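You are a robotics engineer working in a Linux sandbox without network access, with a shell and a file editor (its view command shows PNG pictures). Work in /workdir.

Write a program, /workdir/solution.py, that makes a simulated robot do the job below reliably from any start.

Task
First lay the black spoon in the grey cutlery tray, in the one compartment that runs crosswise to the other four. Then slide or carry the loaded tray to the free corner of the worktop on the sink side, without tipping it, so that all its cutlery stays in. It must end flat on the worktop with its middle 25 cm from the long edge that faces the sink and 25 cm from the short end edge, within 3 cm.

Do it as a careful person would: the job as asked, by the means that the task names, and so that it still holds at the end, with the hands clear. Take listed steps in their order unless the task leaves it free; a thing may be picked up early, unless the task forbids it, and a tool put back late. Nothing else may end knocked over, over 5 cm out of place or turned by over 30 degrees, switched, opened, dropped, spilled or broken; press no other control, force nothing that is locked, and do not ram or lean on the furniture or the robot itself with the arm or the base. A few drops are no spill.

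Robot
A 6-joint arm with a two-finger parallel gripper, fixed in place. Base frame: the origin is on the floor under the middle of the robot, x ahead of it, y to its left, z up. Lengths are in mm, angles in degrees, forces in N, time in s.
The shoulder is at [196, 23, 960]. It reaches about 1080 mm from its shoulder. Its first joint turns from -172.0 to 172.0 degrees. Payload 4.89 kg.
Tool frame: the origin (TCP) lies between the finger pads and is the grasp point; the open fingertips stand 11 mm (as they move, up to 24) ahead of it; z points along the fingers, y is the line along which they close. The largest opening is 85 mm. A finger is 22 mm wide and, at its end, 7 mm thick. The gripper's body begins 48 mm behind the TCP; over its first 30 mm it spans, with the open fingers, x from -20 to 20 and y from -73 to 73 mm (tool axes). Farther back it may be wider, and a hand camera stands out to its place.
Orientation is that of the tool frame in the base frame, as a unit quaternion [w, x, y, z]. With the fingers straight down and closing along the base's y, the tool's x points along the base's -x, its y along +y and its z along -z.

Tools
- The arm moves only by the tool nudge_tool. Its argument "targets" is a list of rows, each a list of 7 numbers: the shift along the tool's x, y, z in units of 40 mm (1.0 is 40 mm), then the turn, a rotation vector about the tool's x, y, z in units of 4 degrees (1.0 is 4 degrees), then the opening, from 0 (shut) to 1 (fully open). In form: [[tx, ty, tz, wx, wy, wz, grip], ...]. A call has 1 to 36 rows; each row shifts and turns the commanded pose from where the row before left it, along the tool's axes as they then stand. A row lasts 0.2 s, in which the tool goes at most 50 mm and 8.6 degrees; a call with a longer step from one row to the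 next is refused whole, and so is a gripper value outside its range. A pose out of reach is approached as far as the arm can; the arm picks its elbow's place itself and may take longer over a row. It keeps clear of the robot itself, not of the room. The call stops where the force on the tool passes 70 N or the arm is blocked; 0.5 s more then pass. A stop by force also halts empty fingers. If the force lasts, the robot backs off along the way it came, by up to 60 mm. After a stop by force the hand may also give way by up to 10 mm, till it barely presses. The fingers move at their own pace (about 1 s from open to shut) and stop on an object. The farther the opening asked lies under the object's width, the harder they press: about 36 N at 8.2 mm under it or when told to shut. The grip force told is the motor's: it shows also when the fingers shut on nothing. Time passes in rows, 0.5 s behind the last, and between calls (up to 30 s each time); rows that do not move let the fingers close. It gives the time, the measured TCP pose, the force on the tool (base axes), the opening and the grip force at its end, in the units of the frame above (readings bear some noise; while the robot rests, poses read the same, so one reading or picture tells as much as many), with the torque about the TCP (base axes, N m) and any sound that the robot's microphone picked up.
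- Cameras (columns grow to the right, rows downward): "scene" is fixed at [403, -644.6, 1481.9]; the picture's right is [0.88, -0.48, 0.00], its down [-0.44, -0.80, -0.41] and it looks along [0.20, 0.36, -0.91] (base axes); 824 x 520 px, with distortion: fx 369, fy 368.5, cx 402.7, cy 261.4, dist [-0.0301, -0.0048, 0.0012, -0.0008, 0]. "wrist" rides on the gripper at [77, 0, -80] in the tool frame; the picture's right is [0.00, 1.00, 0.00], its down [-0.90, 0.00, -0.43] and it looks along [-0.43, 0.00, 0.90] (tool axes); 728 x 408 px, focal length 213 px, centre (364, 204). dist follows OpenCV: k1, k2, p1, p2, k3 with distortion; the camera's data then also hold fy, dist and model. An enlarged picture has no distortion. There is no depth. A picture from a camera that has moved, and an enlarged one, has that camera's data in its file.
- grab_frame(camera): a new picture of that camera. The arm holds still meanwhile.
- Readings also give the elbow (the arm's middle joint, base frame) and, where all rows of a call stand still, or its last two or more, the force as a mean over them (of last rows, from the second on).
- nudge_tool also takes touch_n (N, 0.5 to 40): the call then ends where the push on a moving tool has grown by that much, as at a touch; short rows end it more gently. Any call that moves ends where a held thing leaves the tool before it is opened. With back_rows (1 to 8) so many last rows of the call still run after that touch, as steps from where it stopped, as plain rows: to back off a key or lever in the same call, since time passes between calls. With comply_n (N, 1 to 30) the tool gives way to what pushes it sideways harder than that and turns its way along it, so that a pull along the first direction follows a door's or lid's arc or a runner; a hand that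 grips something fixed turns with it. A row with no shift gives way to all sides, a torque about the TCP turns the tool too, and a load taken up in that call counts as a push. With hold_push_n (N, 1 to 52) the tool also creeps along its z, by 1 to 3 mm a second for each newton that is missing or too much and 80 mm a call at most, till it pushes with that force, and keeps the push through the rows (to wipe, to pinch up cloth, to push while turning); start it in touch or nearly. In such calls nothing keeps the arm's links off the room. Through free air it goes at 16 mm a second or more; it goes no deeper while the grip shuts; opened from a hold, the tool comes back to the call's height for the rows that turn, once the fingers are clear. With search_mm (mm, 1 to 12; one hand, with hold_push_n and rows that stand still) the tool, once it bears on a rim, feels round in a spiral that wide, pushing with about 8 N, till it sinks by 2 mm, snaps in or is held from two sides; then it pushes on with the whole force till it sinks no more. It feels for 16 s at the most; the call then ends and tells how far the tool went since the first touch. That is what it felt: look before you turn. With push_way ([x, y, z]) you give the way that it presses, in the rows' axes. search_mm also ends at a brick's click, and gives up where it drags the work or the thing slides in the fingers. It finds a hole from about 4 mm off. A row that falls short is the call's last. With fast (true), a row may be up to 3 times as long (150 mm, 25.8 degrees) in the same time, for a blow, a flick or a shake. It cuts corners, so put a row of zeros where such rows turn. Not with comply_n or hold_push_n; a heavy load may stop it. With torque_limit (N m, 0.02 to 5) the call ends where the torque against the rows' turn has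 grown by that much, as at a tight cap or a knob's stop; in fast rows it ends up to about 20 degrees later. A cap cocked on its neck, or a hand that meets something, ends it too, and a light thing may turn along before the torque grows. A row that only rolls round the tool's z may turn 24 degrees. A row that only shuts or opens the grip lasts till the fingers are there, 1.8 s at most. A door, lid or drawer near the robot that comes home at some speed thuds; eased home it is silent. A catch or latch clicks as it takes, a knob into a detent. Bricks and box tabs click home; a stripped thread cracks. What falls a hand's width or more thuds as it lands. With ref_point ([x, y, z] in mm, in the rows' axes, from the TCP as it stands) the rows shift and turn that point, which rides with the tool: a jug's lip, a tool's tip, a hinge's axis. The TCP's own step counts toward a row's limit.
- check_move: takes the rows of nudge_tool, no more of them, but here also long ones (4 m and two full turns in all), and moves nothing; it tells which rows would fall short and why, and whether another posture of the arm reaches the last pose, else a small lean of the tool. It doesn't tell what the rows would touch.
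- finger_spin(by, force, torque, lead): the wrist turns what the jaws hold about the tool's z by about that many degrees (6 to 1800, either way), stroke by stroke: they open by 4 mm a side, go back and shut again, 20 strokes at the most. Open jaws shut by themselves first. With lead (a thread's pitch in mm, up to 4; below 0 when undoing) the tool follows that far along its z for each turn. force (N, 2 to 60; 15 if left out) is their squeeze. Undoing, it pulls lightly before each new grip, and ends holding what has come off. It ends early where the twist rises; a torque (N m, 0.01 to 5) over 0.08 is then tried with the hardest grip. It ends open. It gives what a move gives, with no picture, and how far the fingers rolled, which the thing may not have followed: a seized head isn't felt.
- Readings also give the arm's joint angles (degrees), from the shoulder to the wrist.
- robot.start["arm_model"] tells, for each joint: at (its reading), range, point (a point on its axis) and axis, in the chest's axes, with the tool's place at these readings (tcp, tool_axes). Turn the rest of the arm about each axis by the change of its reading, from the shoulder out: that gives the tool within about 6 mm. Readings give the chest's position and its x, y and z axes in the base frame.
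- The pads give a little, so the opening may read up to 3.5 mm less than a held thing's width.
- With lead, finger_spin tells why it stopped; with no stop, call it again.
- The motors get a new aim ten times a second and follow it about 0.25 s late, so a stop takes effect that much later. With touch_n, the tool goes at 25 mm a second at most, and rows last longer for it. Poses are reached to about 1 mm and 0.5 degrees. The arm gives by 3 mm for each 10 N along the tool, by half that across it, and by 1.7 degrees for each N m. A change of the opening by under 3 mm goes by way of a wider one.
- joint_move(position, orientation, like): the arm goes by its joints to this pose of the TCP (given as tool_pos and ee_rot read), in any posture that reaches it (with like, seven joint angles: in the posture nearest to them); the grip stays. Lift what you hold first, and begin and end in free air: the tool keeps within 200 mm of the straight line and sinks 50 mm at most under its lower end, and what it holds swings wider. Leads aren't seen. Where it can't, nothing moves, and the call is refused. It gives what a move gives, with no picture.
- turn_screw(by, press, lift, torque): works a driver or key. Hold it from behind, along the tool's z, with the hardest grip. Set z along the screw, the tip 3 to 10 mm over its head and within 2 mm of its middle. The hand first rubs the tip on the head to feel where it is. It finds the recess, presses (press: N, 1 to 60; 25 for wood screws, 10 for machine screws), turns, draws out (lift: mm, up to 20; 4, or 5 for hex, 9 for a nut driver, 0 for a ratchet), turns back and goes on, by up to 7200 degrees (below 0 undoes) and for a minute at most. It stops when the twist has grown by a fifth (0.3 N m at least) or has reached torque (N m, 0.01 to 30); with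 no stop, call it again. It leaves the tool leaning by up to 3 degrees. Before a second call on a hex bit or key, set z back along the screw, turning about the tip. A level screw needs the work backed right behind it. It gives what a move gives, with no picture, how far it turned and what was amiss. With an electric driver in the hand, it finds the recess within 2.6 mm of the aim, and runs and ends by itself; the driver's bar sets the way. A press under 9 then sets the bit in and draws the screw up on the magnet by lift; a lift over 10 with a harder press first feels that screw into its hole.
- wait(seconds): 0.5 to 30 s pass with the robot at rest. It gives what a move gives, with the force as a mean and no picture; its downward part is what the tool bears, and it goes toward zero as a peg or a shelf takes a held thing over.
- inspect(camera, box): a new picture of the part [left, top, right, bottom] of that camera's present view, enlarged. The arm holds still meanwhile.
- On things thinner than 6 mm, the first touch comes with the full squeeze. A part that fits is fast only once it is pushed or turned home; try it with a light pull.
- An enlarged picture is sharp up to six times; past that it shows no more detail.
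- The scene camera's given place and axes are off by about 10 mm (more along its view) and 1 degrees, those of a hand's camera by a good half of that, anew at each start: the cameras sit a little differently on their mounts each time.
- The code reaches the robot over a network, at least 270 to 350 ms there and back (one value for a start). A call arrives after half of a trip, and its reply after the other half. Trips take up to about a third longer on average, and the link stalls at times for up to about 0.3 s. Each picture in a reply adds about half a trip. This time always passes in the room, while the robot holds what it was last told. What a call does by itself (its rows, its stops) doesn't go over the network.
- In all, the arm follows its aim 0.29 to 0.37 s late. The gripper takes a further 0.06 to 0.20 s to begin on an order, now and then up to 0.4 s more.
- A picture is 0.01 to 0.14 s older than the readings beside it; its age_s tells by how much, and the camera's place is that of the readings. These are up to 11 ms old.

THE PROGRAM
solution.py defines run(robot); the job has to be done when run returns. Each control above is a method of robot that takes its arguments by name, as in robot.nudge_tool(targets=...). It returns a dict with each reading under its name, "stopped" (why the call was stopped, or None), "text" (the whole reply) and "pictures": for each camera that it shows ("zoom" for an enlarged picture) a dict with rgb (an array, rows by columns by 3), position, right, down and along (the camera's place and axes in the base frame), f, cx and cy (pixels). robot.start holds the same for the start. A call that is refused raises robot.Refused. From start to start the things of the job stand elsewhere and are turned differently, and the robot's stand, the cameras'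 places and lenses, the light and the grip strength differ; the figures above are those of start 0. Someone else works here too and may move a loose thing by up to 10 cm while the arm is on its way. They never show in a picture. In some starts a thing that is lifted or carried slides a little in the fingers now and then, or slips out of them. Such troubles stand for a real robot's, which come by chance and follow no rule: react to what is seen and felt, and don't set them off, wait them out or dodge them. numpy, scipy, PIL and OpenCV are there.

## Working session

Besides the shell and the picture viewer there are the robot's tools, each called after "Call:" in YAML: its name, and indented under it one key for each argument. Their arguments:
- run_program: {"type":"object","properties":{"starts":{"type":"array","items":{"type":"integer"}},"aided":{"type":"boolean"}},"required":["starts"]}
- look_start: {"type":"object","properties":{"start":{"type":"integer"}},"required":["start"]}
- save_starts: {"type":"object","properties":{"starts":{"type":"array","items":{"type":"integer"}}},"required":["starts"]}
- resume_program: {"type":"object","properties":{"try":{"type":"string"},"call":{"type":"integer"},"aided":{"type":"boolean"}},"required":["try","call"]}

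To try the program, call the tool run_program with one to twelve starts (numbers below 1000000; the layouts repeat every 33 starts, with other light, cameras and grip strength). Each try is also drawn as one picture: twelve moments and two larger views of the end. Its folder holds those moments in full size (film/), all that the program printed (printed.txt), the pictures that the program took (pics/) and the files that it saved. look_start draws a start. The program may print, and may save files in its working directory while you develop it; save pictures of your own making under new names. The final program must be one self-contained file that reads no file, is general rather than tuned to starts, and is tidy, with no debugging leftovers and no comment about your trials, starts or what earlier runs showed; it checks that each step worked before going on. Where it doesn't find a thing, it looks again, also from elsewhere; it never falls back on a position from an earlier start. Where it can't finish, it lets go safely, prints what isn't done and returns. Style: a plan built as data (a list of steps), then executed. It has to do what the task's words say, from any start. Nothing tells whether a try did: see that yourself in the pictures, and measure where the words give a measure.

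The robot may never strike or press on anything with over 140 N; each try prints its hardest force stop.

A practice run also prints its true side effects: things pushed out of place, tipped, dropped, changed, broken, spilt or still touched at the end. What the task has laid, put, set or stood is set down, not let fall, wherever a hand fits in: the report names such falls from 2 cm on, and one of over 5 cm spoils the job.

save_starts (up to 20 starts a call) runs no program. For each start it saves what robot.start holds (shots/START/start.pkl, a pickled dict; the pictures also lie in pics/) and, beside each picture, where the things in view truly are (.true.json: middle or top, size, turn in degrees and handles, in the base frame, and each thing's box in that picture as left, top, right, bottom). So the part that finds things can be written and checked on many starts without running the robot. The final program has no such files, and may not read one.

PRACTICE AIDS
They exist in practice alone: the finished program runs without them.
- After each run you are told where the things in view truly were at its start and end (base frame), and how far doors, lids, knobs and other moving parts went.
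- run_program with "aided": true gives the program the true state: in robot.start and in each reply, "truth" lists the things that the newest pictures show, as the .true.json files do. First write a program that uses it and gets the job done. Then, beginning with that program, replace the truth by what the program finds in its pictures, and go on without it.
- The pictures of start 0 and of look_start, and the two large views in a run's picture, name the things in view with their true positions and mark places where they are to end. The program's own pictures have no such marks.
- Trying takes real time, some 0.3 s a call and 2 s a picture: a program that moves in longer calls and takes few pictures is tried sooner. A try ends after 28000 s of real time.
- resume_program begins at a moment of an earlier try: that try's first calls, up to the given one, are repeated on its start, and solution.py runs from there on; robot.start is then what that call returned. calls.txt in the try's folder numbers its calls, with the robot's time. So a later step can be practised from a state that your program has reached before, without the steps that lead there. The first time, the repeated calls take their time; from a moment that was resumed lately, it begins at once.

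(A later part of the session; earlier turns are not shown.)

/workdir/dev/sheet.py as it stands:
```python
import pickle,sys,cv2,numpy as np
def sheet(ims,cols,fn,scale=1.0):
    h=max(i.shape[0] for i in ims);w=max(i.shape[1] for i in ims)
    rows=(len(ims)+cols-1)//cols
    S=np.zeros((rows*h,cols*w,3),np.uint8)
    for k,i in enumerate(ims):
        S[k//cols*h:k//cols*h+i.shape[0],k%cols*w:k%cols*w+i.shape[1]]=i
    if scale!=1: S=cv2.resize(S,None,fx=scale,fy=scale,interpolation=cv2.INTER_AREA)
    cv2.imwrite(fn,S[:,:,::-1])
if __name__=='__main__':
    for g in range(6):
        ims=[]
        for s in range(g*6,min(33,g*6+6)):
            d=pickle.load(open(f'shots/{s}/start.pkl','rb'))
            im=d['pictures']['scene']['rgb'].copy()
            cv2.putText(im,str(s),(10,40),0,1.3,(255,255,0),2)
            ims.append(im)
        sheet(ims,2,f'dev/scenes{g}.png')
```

View /workdir/dev/scenes0.png

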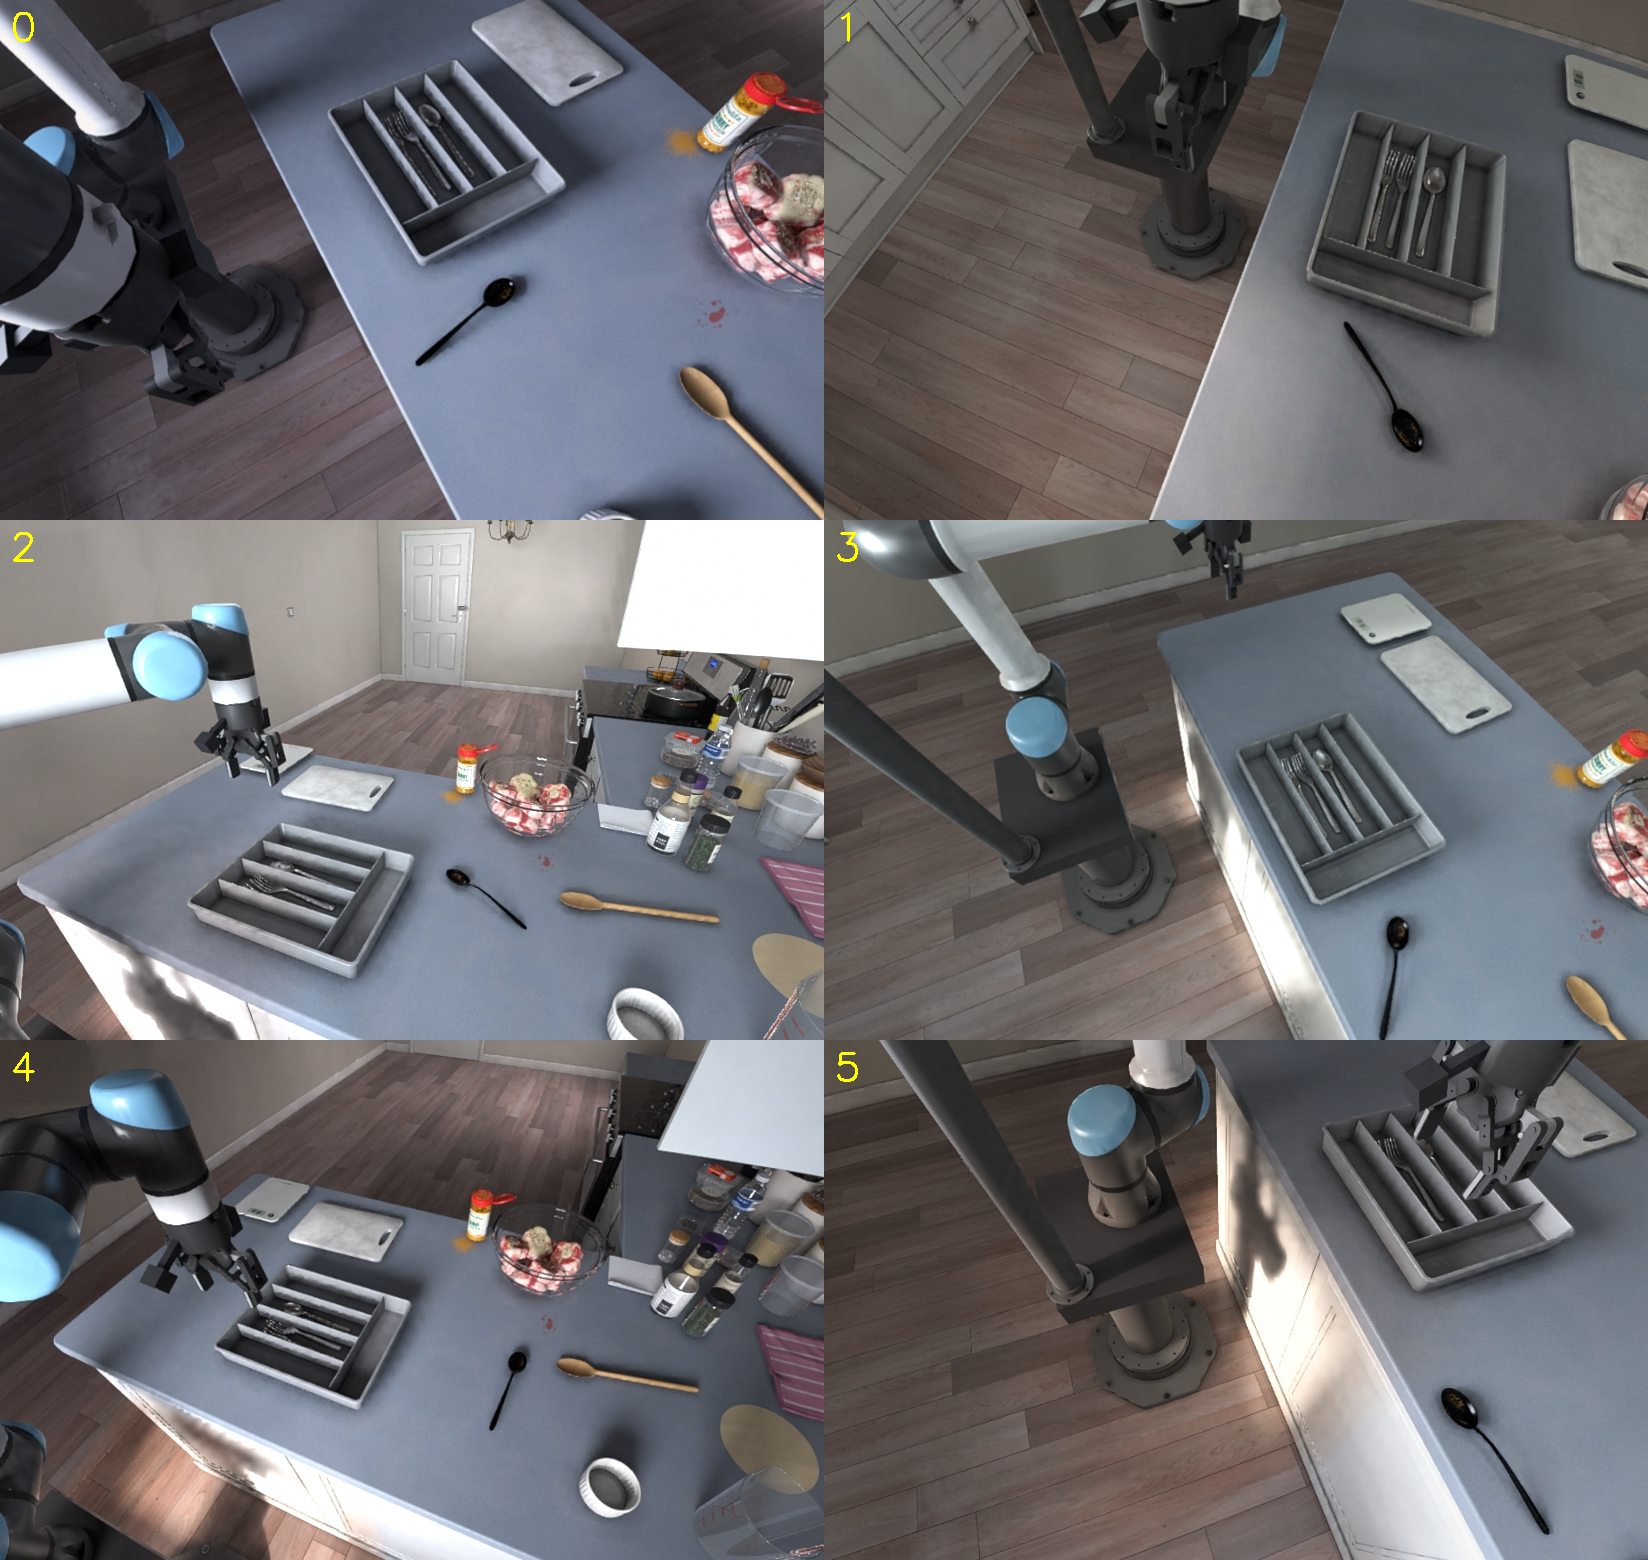

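View /workdir/dev/scenes1.png

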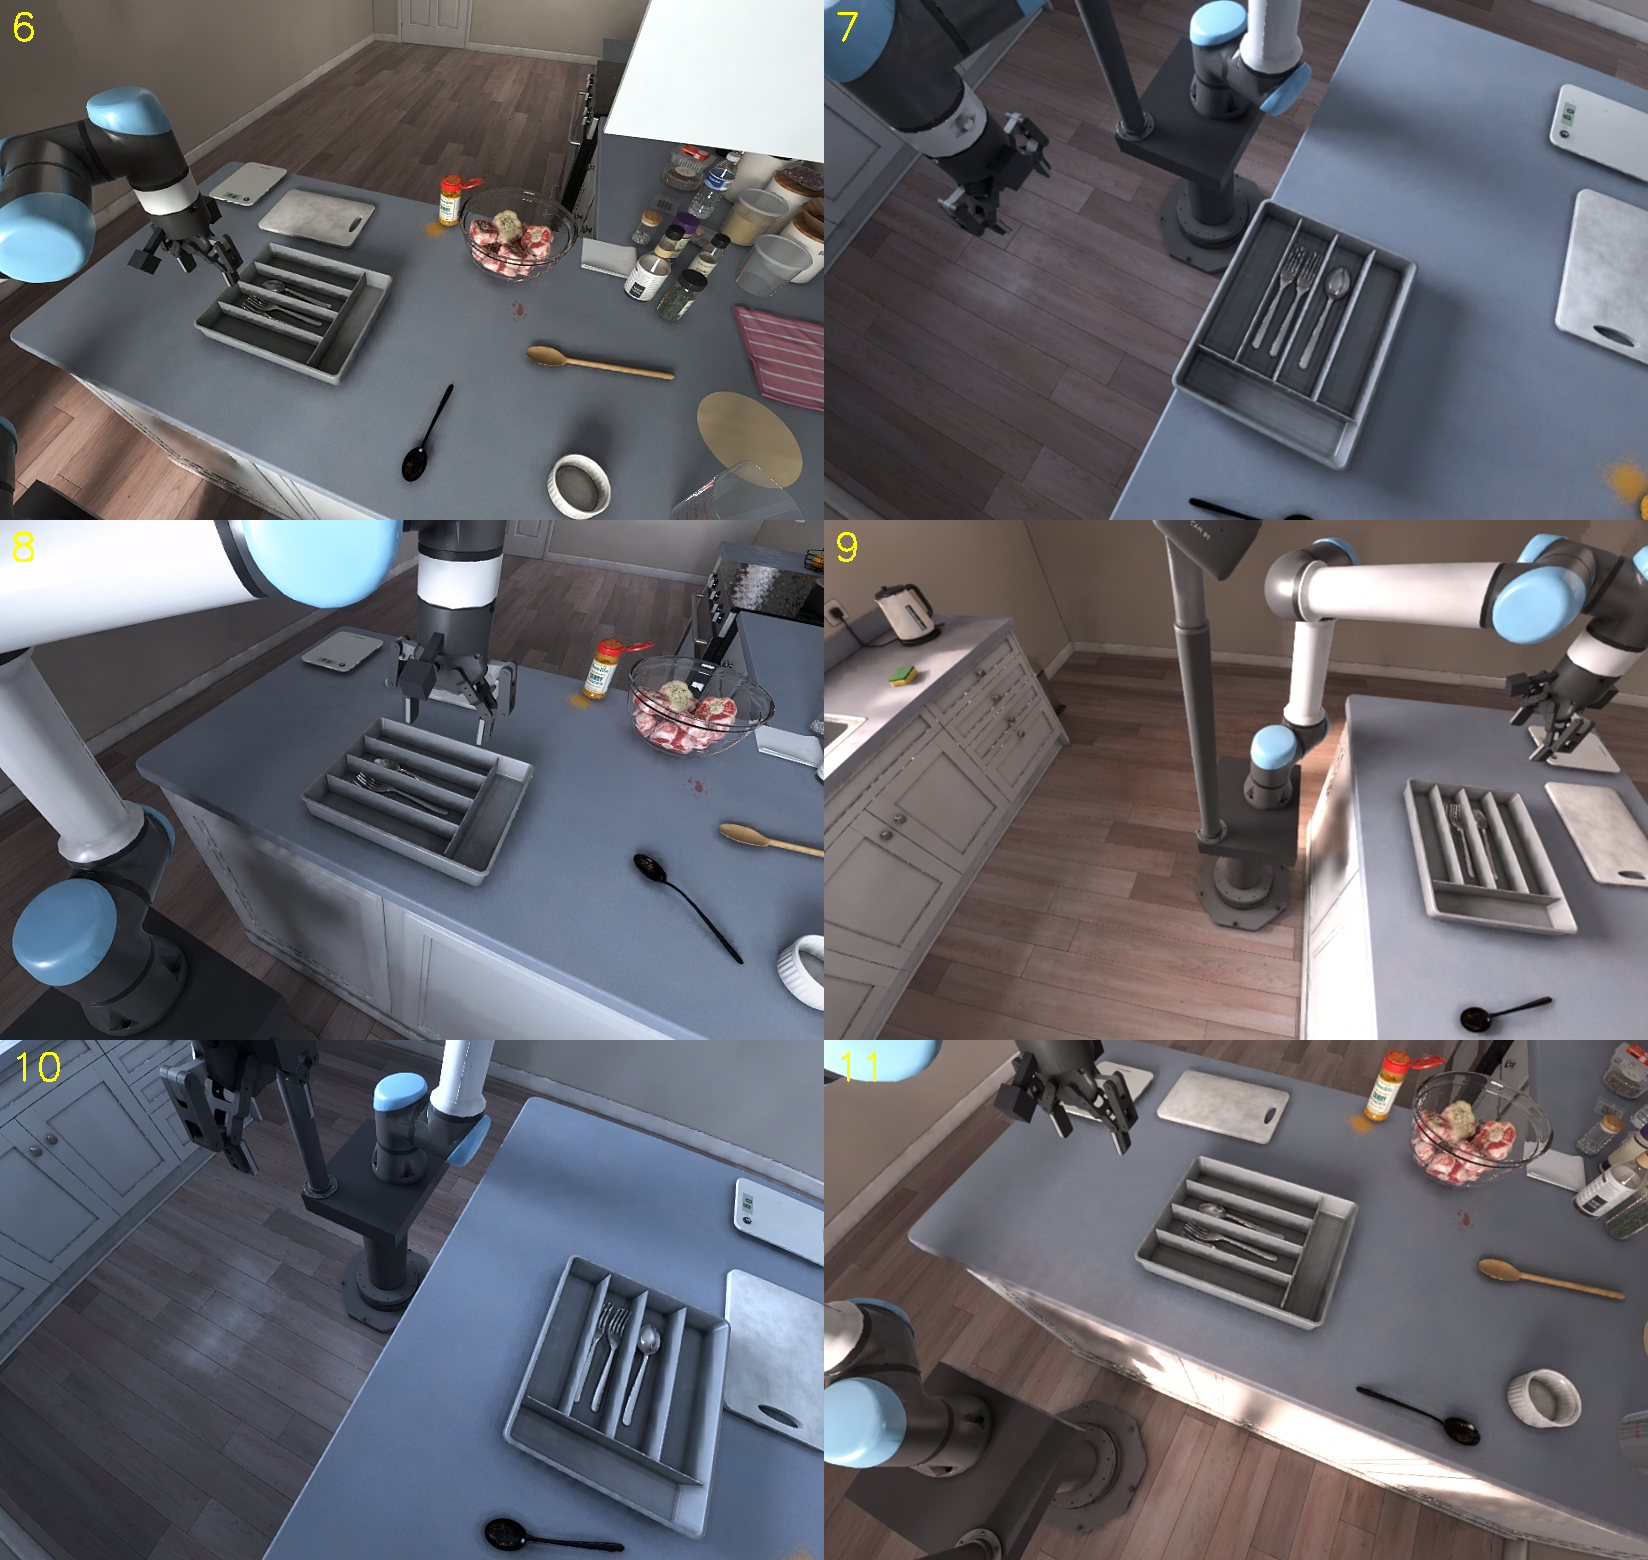

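View /workdir/dev/scenes3.png

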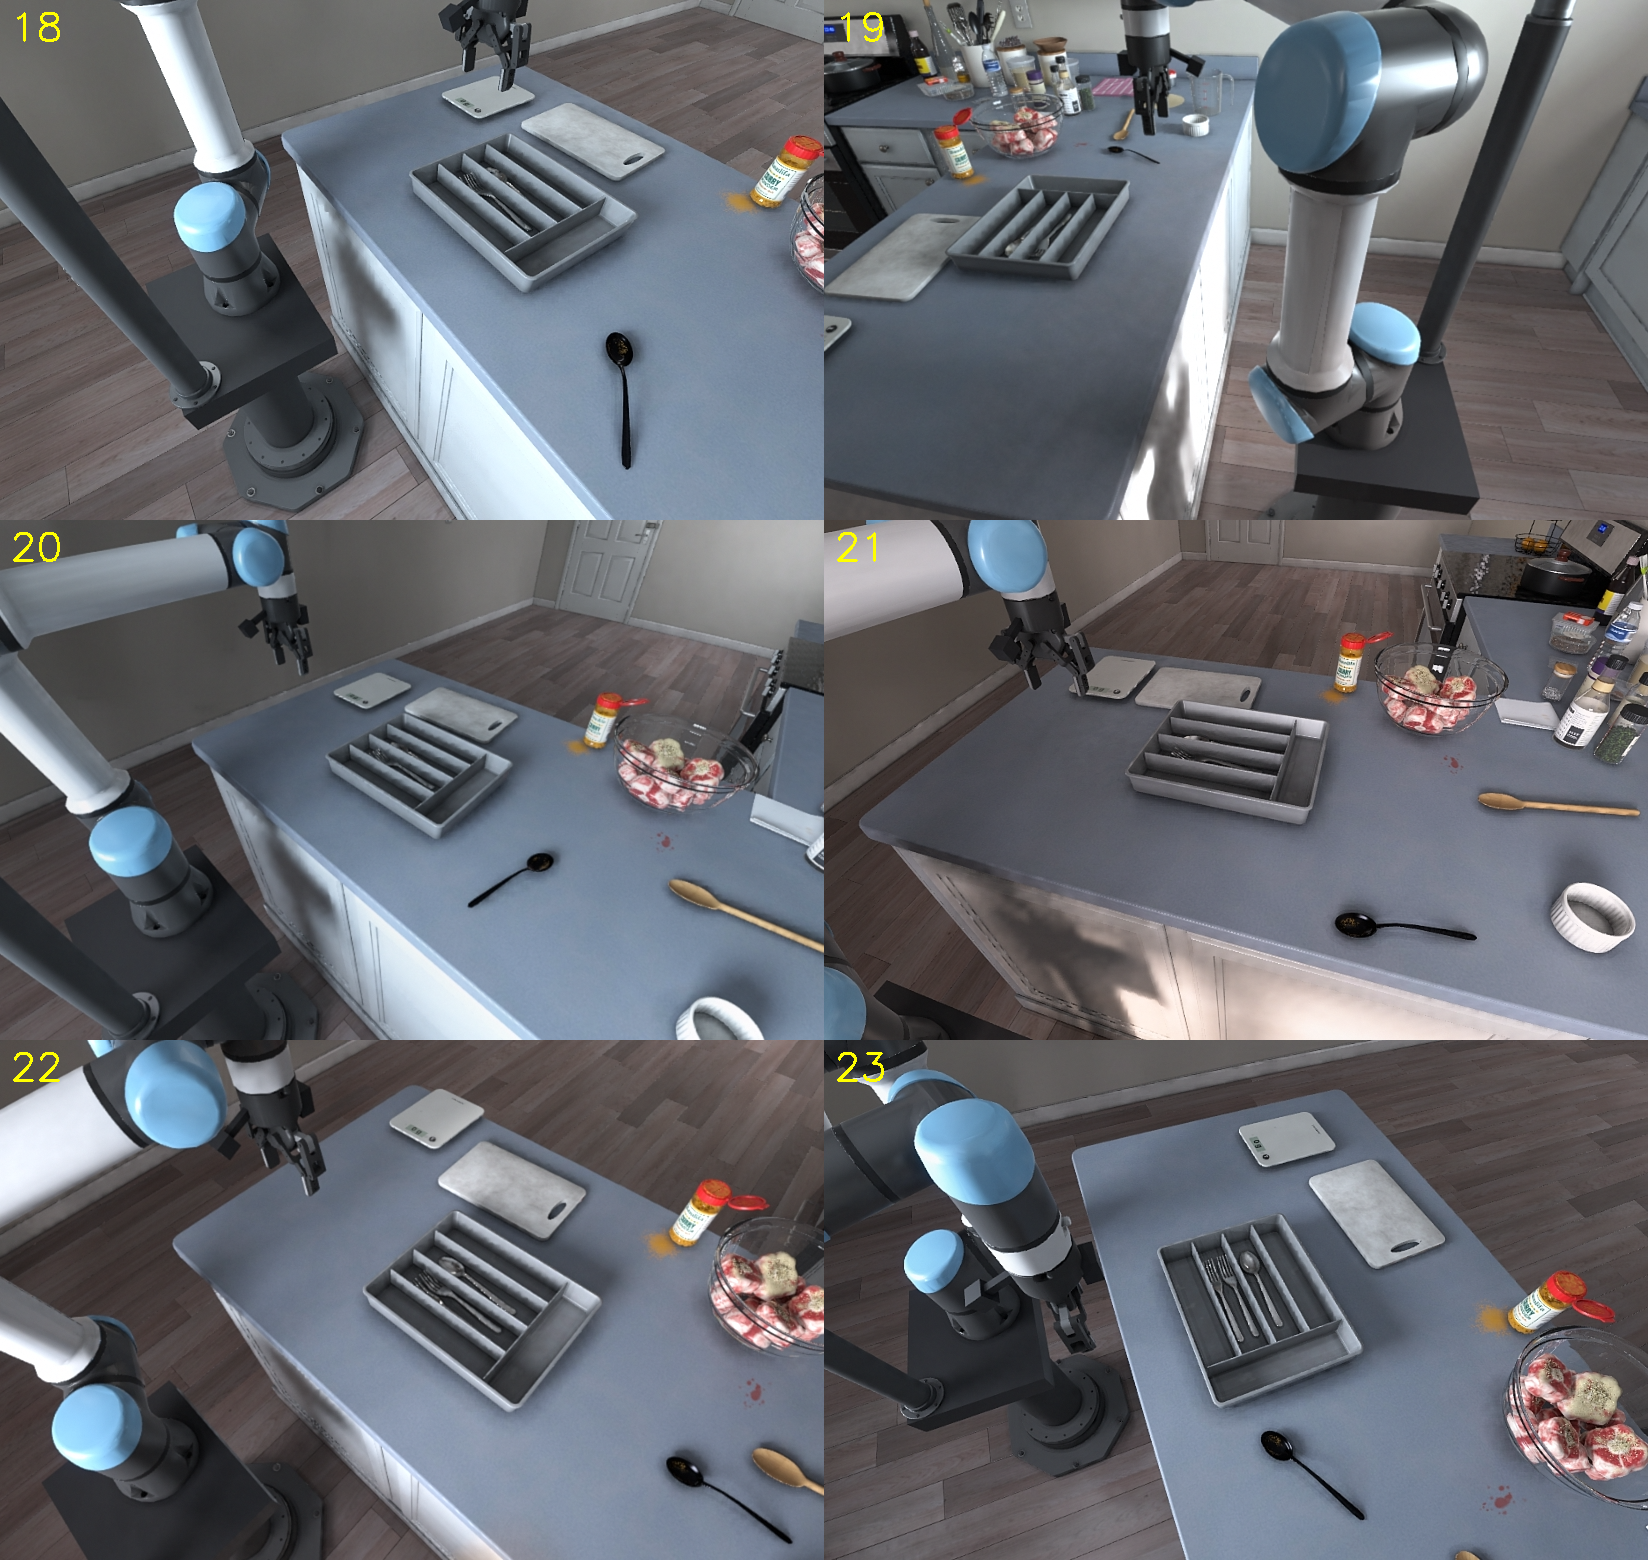

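View /workdir/dev/scenes4.png

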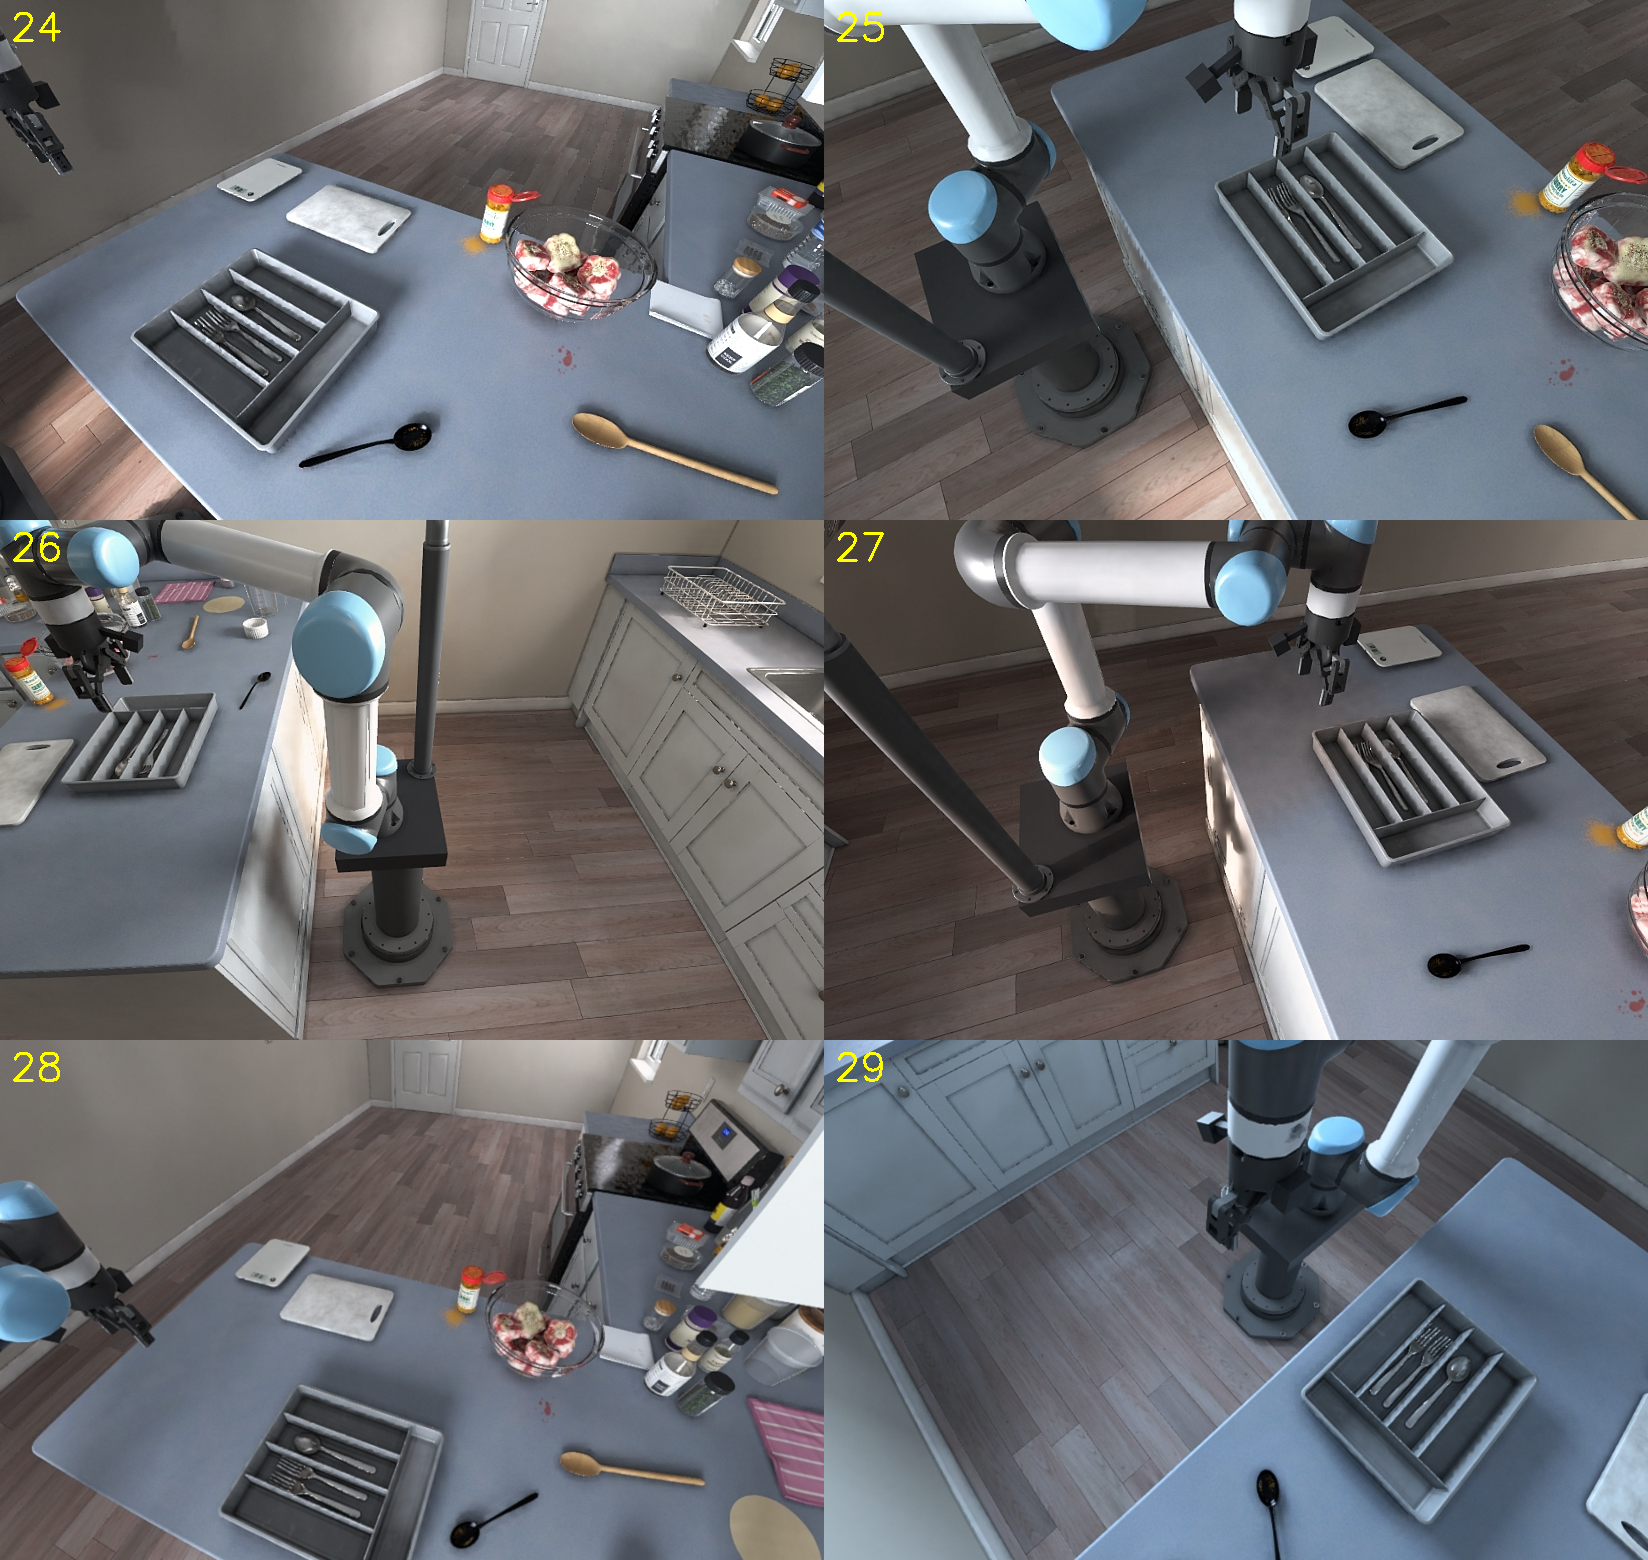

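```bash
cd /workdir && cat > dev/lib_motion.py <<'E'
import numpy as np, pickle, cv2
from scipy.spatial.transform import Rotation as Rot

def quat_R(q): return Rot.from_quat([q[1],q[2],q[3],q[0]]).as_matrix()
DOWN=np.diag([-1.,1.,-1.])
def down(yaw,lean=0.):
    return Rot.from_euler('z',yaw,degrees=True).as_matrix()@Rot.from_euler('y',lean,degrees=True).as_matrix()@DOWN
class Arm:
    def __init__(s,robot):
        s.robot=robot; s.r=robot.start; s.grip=1.0; s.log=[]
    @property
    def p(s): return np.array(s.r['tool_pos'],float)
    @property
    def R(s): return quat_R(s.r['ee_rot'])
    def rows(s,p,R,step=45.,turn=8.,grip=None):
        p0,R0=s.p,s.R
        g=s.grip if grip is None else grip
        rv=Rot.from_matrix(R0.T@R).as_rotvec()
        n=int(max(1,np.ceil(np.linalg.norm(p-p0)/step),np.ceil(np.degrees(np.linalg.norm(rv))/turn)))
        rows=[]
        for i in range(n):
            Ri=R0@Rot.from_rotvec(rv*i/n).as_matrix()
            rows.append([*(Ri.T@(p-p0)/n/40),*(np.degrees(rv)/n/4),g])
        return [[float(v) for v in r] for r in rows]
    def move(s,p,R=None,step=45.,turn=8.,grip=None,**kw):
        p=np.array(p,float); R=s.R if R is None else R
        if grip is not None: s.grip=grip
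        rows=s.rows(p,R,step,turn)
        for i in range(0,len(rows),36):
            s.r=s.robot.nudge_tool(targets=rows[i:i+36],**kw)
            if s.r['stopped']: break
        print('move',np.round(p,1),'->',s.r['tool_pos'],'rot err',round(np.degrees(Rot.from_matrix(s.R.T@R).magnitude()),2),'t',s.r['t'],'F',s.r['contact_force'],'w',s.r['width'],s.r['stopped'],list(s.r.get('pictures',{})),s.r['joint angles'])
        return s.r
    def keep(s,name,r):
        s.log.append((name,r))
    def save(s,fn='log.pkl'):
        pickle.dump(s.log,open(fn,'wb'))
E
cat dev/lib_motion.py > solution.py; cat >> solution.py <<'E'

def run(robot):
    a=Arm(robot)
    print([m for m in dir(robot) if not m.startswith('_')])
    T={t['name']:t for t in robot.start['truth']}
    tray=np.array(T['cutlery tray']['centre']); sp=np.array(T['black spoon']['centre'])
    r=a.move([560,-250,1320],down(0)); print(r['text']); a.keep('m0',r)
    r=robot.grab_frame(camera='wrist'); print(r['text']); a.keep('survey',r)
    r=robot.inspect(camera='wrist',box=[200,20,560,240]); print(r['text']); a.keep('zoom',r)
    print({k:v for k,v in r['pictures']['zoom'].items() if k!='rgb'},r['pictures']['zoom']['rgb'].shape)
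    a.move([tray[0]+20,tray[1],1200],down(0))
    a.keep('tray',robot.grab_frame(camera='wrist'))
    a.keep('trayz',robot.inspect(camera='wrist',box=[214,10,514,260]))
    a.move([tray[0]+20,tray[1],1200],down(0),grip=0.)
    a.move([tray[0]+20,tray[1],1200],down(0),grip=0.)
    a.keep('trayshut',robot.grab_frame(camera='wrist'))
    a.move([tray[0],tray[1]+20,1200],down(90))
    a.keep('tray90',robot.grab_frame(camera='wrist'))
    a.keep('tray90z',robot.inspect(camera='wrist',box=[214,0,514,270]))
    a.move([sp[0],sp[1],1100],down(0),grip=1.)
    a.keep('spoon',robot.grab_frame(camera='wrist'))
    a.keep('spoonz',robot.inspect(camera='wrist',box=[264,50,464,290]))
    a.keep('scene',robot.grab_frame(camera='scene'))
    b=T['black spoon']['box']
    a.keep('scenez',robot.inspect(camera='scene',box=[b[0]-10,b[1]-10,b[2]+10,b[3]+10]))
    a.save()
E
```

```text
(no output)
```

Call:
run_program:
  starts: [0]
  aided: true

```text
start 0: the program crashed; ended at 20 s after 16 calls; force stops 0; side effects: none; picture: runs/003_start0/film.png
truly, at the start (base frame, mm): black spoon middle [549.0, -566.0, 925.0], turned 11.0 degrees; tray top [672.0, -422.0, 918.0], turned 180.0 degrees; cutlery tray middle [672.0, -284.0, 939.0], turned 180.0 degrees; peninsula worktop top [815.0, -420.0, 914.0], turned 180.0 degrees
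truly, at the end (base frame, mm): black spoon middle [549.0, -566.0, 925.0], turned 11.0 degrees; cutlery tray middle [672.0, -284.0, 939.0], turned 180.0 degrees; peninsula worktop top [815.0, -420.0, 914.0], turned 180.0 degrees; ramekin middle [550.0, -900.0, 937.0], turned 180.0 degrees; fork middle [622.0, -251.0, 929.0], turned 90.0 degrees; fork middle [654.0, -251.0, 929.0], turned 90.0 degrees; dessert spoon middle [706.0, -251.0, 927.0], turned 90.0 degrees
['Refused', 'start']
move [ 560. -250. 1320.] -> [559.5, -251.9, 1320.9] rot err 0.26 t 2.9 F [-0.3, 0.5, -0.3] w 85.2 None [] [-40.6, 13.6, 0.0, 47.4, 61.1, 90.2, -40.6]
t: 2.9
tool_pos: [559.5, -251.9, 1320.9]
ee_rot: [-0.001, 0.0, 1.0, -0.002]
contact_force: [-0.3, 0.5, -0.3]
wrist_torque: [-0.01, -0.02, 0.02]
width: 85.2
gripper_force: 0.1
joint angles: [-40.6, 13.6, 0.0, 47.4, 61.1, 90.2, -40.6]
elbow: [140.3, -59.1, 1372.1]
joints allow a turn about the tool's z of: [210.0, -130.0]
chest position: [0.1, 0.2, 960.1]
chest axes: [[1.0, 0.0001, 0.0], [-0.0001, 1.0, 0.0], [0.0, 0.0, 1.0]]
taken
1.85 times; it has an f, cx and cy of its own
{'position': array([ 481.7, -251.9, 1400.6]), 'right': array([2.e-04, 1.e+00, 9.e-04]), 'down': array([ 9.023e-01, -7.000e-04,  4.313e-01]), 'along': array([ 4.313e-01,  8.000e-04, -9.023e-01]), 'f': 394.3, 'cx': 334.3, 'cy': 341.2, 'age_s': 0.047} (408, 728, 3)
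move [ 692. -284. 1200.] -> [693.0, -282.0, 1198.1] rot err 0.11 t 5.9 F [-0.5, -0.3, -0.4] w 85.2 None [] [-35.1, 28.6, 0.0, 45.5, 74.0, 90.0, -35.1]
move [ 692. -284. 1200.] -> [691.9, -283.8, 1200.2] rot err 0.41 t 8.8 F [0.8, 0.3, 0.3] w 0.0 None [] [-35.5, 28.5, 0.0, 45.4, 73.9, 89.7, -35.4]
move [ 692. -284. 1200.] -> [691.9, -283.7, 1200.3] rot err 0.26 t 10.0 F [0.2, 0.1, -0.4] w 0.0 None [] [-35.3, 28.5, 0.0, 45.4, 73.9, 90.2, -35.3]
move [ 672. -264. 1200.] -> [672.1, -264.1, 1200.5] rot err 0.16 t 13.9 F [-0.6, 0.3, 0.2] w 0.0 None [] [-35.0, 23.8, 0.0, 52.3, 76.2, 89.9, -125.0]
move [ 549. -566. 1100.] -> [549.9, -564.7, 1100.0] rot err 0.41 t 18.3 F [-0.4, -0.2, 0.4] w 85.3 None [] [-59.5, 35.4, 0.0, 49.3, 84.5, 89.8, -59.3]
Traceback (most recent call last):
  File "solution.py", line 61, in run
    b=T['black spoon']['box']
      ~~~~~~~~~~~~~~~~^^^^^^^
KeyError: 'box'
```

```bash
cd /workdir && ls -R runs/003_start0 | head -60; cat runs/003_start0/calls.txt | cut -c1-200; cat runs/003_start0/pics/*zoom*.json | head -c 1500
```

```text
runs/003_start0:
calls.txt
film
film.png
pics
printed.txt
solution.py

runs/003_start0/film:
00_0s.png
01_0s.png
02_6s.png
03_6s.png
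04_14s.png
05_14s.png
06_19s.png
07_19s.png
08_20s.png
09_20s.png
10_20s.png
11_20s.png

runs/003_start0/pics:
000_scene.json
000_scene.png
000_wrist.json
000_wrist.png
002_wrist.json
002_wrist.png
003_zoom.json
003_zoom.png
006_wrist.json
006_wrist.png
007_zoom.json
007_zoom.png
010_wrist.json
010_wrist.png
013_wrist.json
013_wrist.png
014_zoom.json
014_zoom.png
016_wrist.json
016_wrist.png
017_zoom.json
017_zoom.png
019_scene.json
019_scene.png
1 2.9 s nudge_tool
2 3.2 s grab_frame
3 3.8 s inspect
4 5.9 s nudge_tool
5 6.2 s grab_frame
6 6.8 s inspect
7 8.8 s nudge_tool
8 10.0 s nudge_tool
9 10.3 s grab_frame
10 13.9 s nudge_tool
11 14.2 s grab_frame
12 14.7 s inspect
13 18.3 s nudge_tool
14 18.6 s grab_frame
15 19.1 s inspect
16 19.6 s grab_frame
{"position": [481.7, -251.9, 1400.6], "right": [0.0002, 1.0, 0.0009], "down": [0.9023, -0.0007, 0.4313], "along": [0.4313, 0.0008, -0.9023], "f": 394.3, "cx": 334.3, "cy": 341.2, "age_s": 0.047}{"position": [614.8, -281.7, 1277.9], "right": [-0.0001, 1.0, 0.0011], "down": [0.9023, -0.0004, 0.431], "along": [0.431, 0.0011, -0.9023], "f": 347.0, "cx": 364.0, "cy": 316.6, "age_s": 0.029}{"position": [670.9, -340.8, 1280.2], "right": [-1.0, 0.0007, -0.0022], "down": [-0.0003, 0.9024, 0.431], "along": [0.0023, 0.431, -0.9024], "f": 321.3, "cx": 364.0, "cy": 308.3, "age_s": 0.028}{"position": [472.1, -565.1, 1179.2], "right": [0.0014, 1.0, 0.0051], "down": [0.9021, -0.0034, 0.4315], "along": [0.4315, 0.004, -0.9021], "f": 361.4, "cx": 364.0, "cy": 261.8, "age_s": 0.018}
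```

```bash
cd /workdir && cat > dev/mont.py <<'E'
import sys,cv2,numpy as np
sys.path.insert(0,'/workdir/dev')
from sheet import sheet
out=sys.argv[1]; cols=int(sys.argv[2]); sc=float(sys.argv[3])
ims=[]
for f in sys.argv[4:]:
    im=cv2.imread(f)[:,:,::-1].copy()
    cv2.putText(im,'/'.join(f.split('/')[-3::2])[-30:],(5,18),0,0.6,(255,255,0),1)
    ims.append(im)
sheet(ims,cols,out,sc)
E
P=runs/003_start0/pics; python3 dev/mont.py dev/m.png 2 1 $P/002_wrist.png $P/003_zoom.png $P/006_wrist.png $P/007_zoom.png $P/013_wrist.png $P/014_zoom.png $P/016_wrist.png $P/017_zoom.png
```

```text
(no output)
```

View /workdir/dev/m.png

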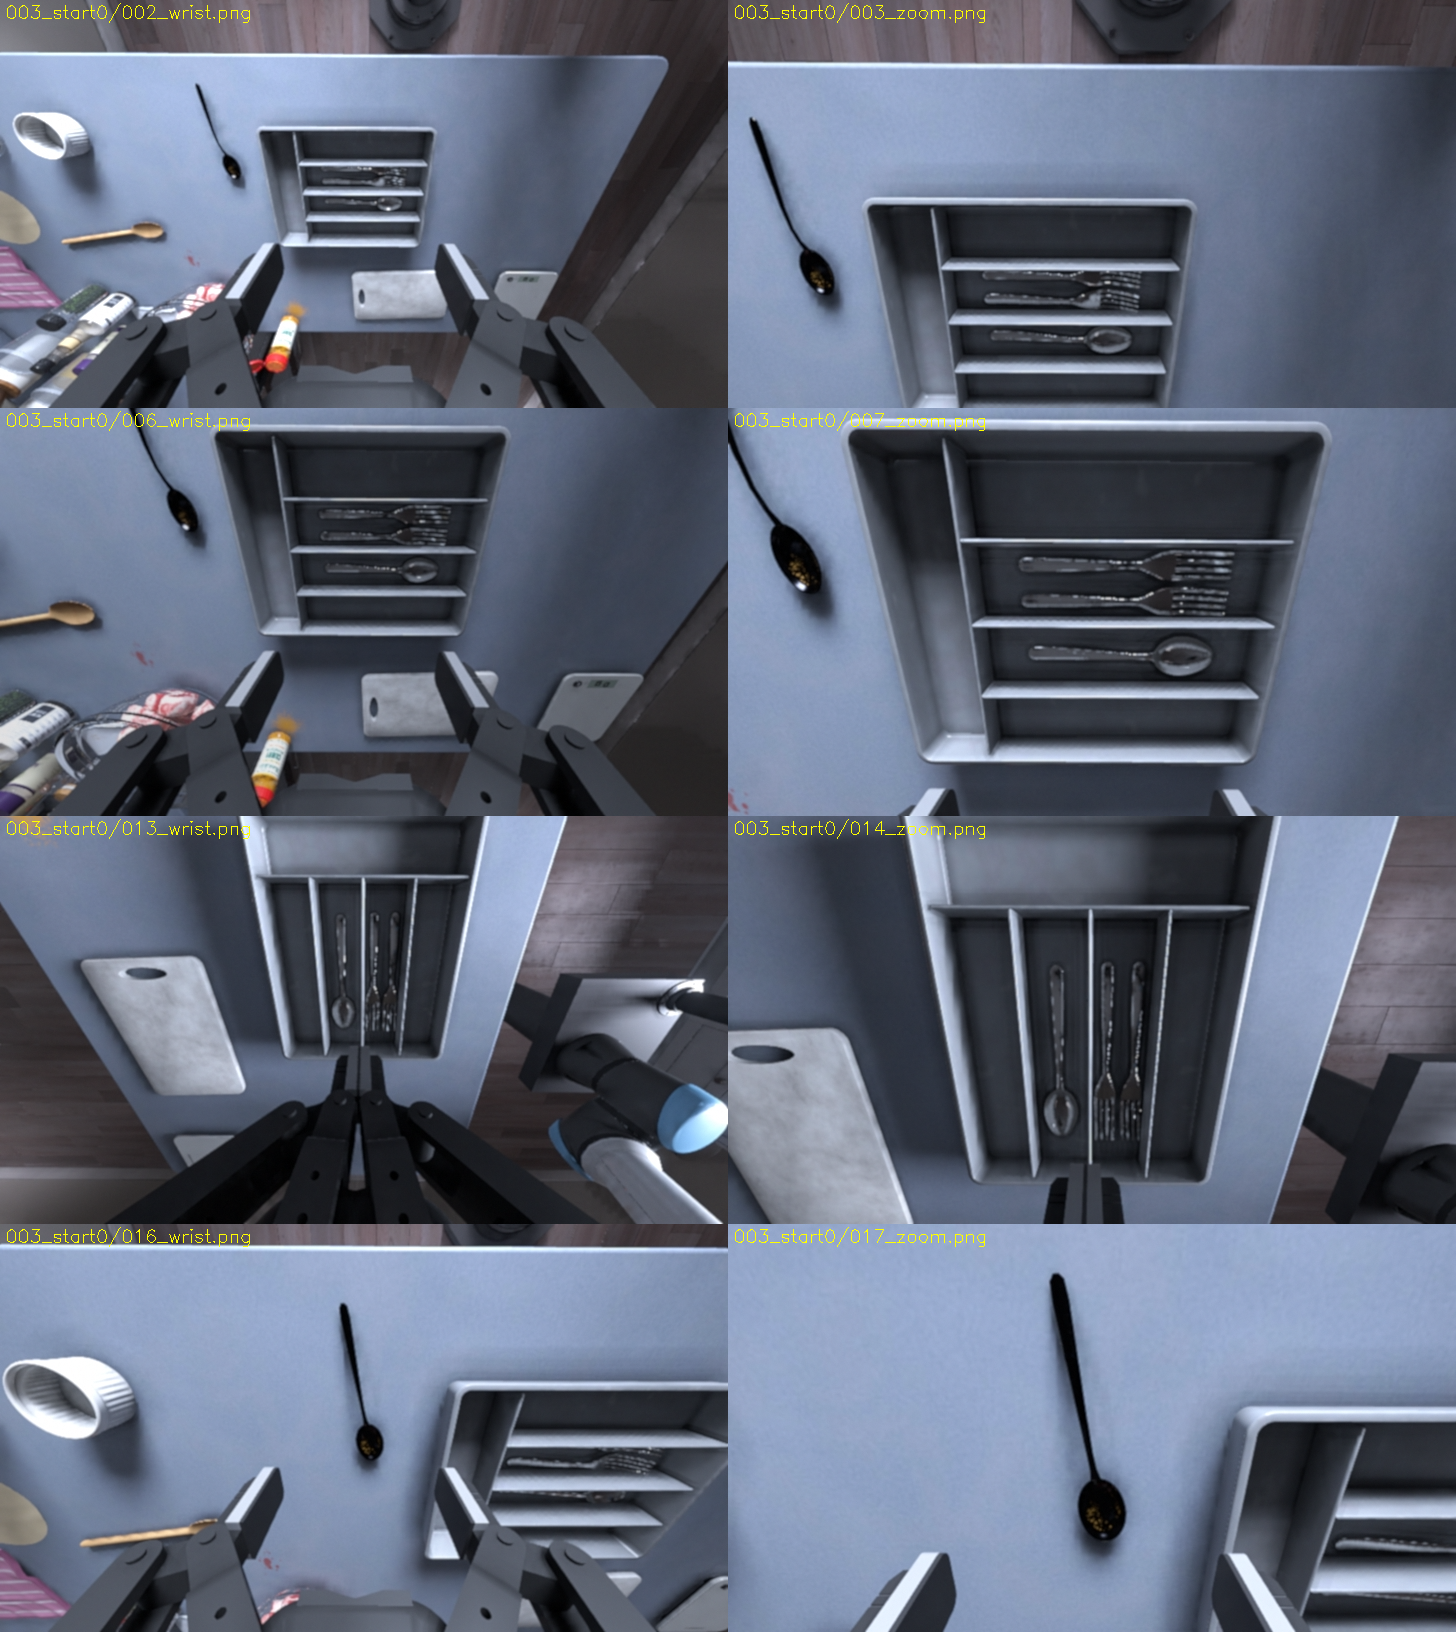

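```bash
cd /workdir && python3 - <<'E'
s=open('dev/lib_motion.py').read()
s=s.replace("rows=s.rows(p,R,step,turn)\n","rows=s.rows(p,R,step,turn)\n        if 'touch_n' not in kw: rows+=[[0,0,0,0,0,0,s.grip]]*3\n")
s=s.replace("list(s.r.get('pictures',{})),s.r['joint angles'])","s.r['gripper_force'])")
open('dev/lib_motion.py','w').write(s)
E
cat dev/lib_motion.py > solution.py; cat >> solution.py <<'E'

def run(robot):
    a=Arm(robot)
    T={t['name']:t for t in robot.start['truth']}
    tray=np.array(T['cutlery tray']['centre']); sp=np.array(T['black spoon']['centre']); syaw=T['black spoon']['yaw']
    a.keep('start',robot.start)
    def shot(name,box=None):
        a.keep(name,robot.grab_frame(camera='wrist') if box is None else robot.inspect(camera='wrist',box=box))
    a.move([560,-250,1320],down(0),grip=0.)
    shot('survey')
    for yaw in (0,90,0,-90,-180):
        d=-down(yaw)[:,0]
        for h,o in ((1230,0),(1080,60)):
            a.move([tray[0]+o*d[0],tray[1]+o*d[1],h],down(yaw))
            shot('tray')
            shot('trayL',[120,0,400,158]); shot('trayR',[328,0,608,158])
    # touches
    def touch(x,y,z0,z1,yaw=0):
        a.move([x,y,1030],down(yaw)); a.move([x,y,z0],down(yaw))
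        r=a.move([x,y,z1],down(yaw),step=2,touch_n=3); print(r['text'])
        r=robot.wait(seconds=0.6); print('   after',r['tool_pos'],r['contact_force'])
        a.move([x,y,1030],down(yaw))
    a.move([tray[0],tray[1],1080],down(-90))
    touch(tray[0],tray[1]+280,950,925)
    touch(tray[0],tray[1]-138,955,925)
    touch(tray[0],tray[1]+40,995,965)
    touch(tray[0]+143,tray[1]+40,1000,965)
    touch(tray[0]+34,tray[1]-108,995,965,90)
    a.move([tray[0],tray[1]+280,1030],down(0),grip=0.4)
    touch(tray[0],tray[1]+280,950,925)
    # spoon views
    a.move([sp[0],sp[1],1100],down(0),grip=1.)
    for yaw in (syaw,):
        d=-down(yaw)[:,0]
        a.move([sp[0]+60*d[0],sp[1]+60*d[1],1120],down(yaw)); shot('spoon'); shot('spoonz',[264,0,464,230])
    yaw=syaw+90; d=-down(yaw)[:,0]
    a.move([sp[0]+77*d[0],sp[1]+77*d[1],1060],down(yaw)); shot('spoon'); shot('spoonz',[244,40,484,175])
    a.move([sp[0]-110*d[0],sp[1]-110*d[1],1060],down(yaw,-30)); shot('spoonside'); shot('spoonsidez',[244,60,484,195])
    a.save()
E
```

```text
(no output)
```

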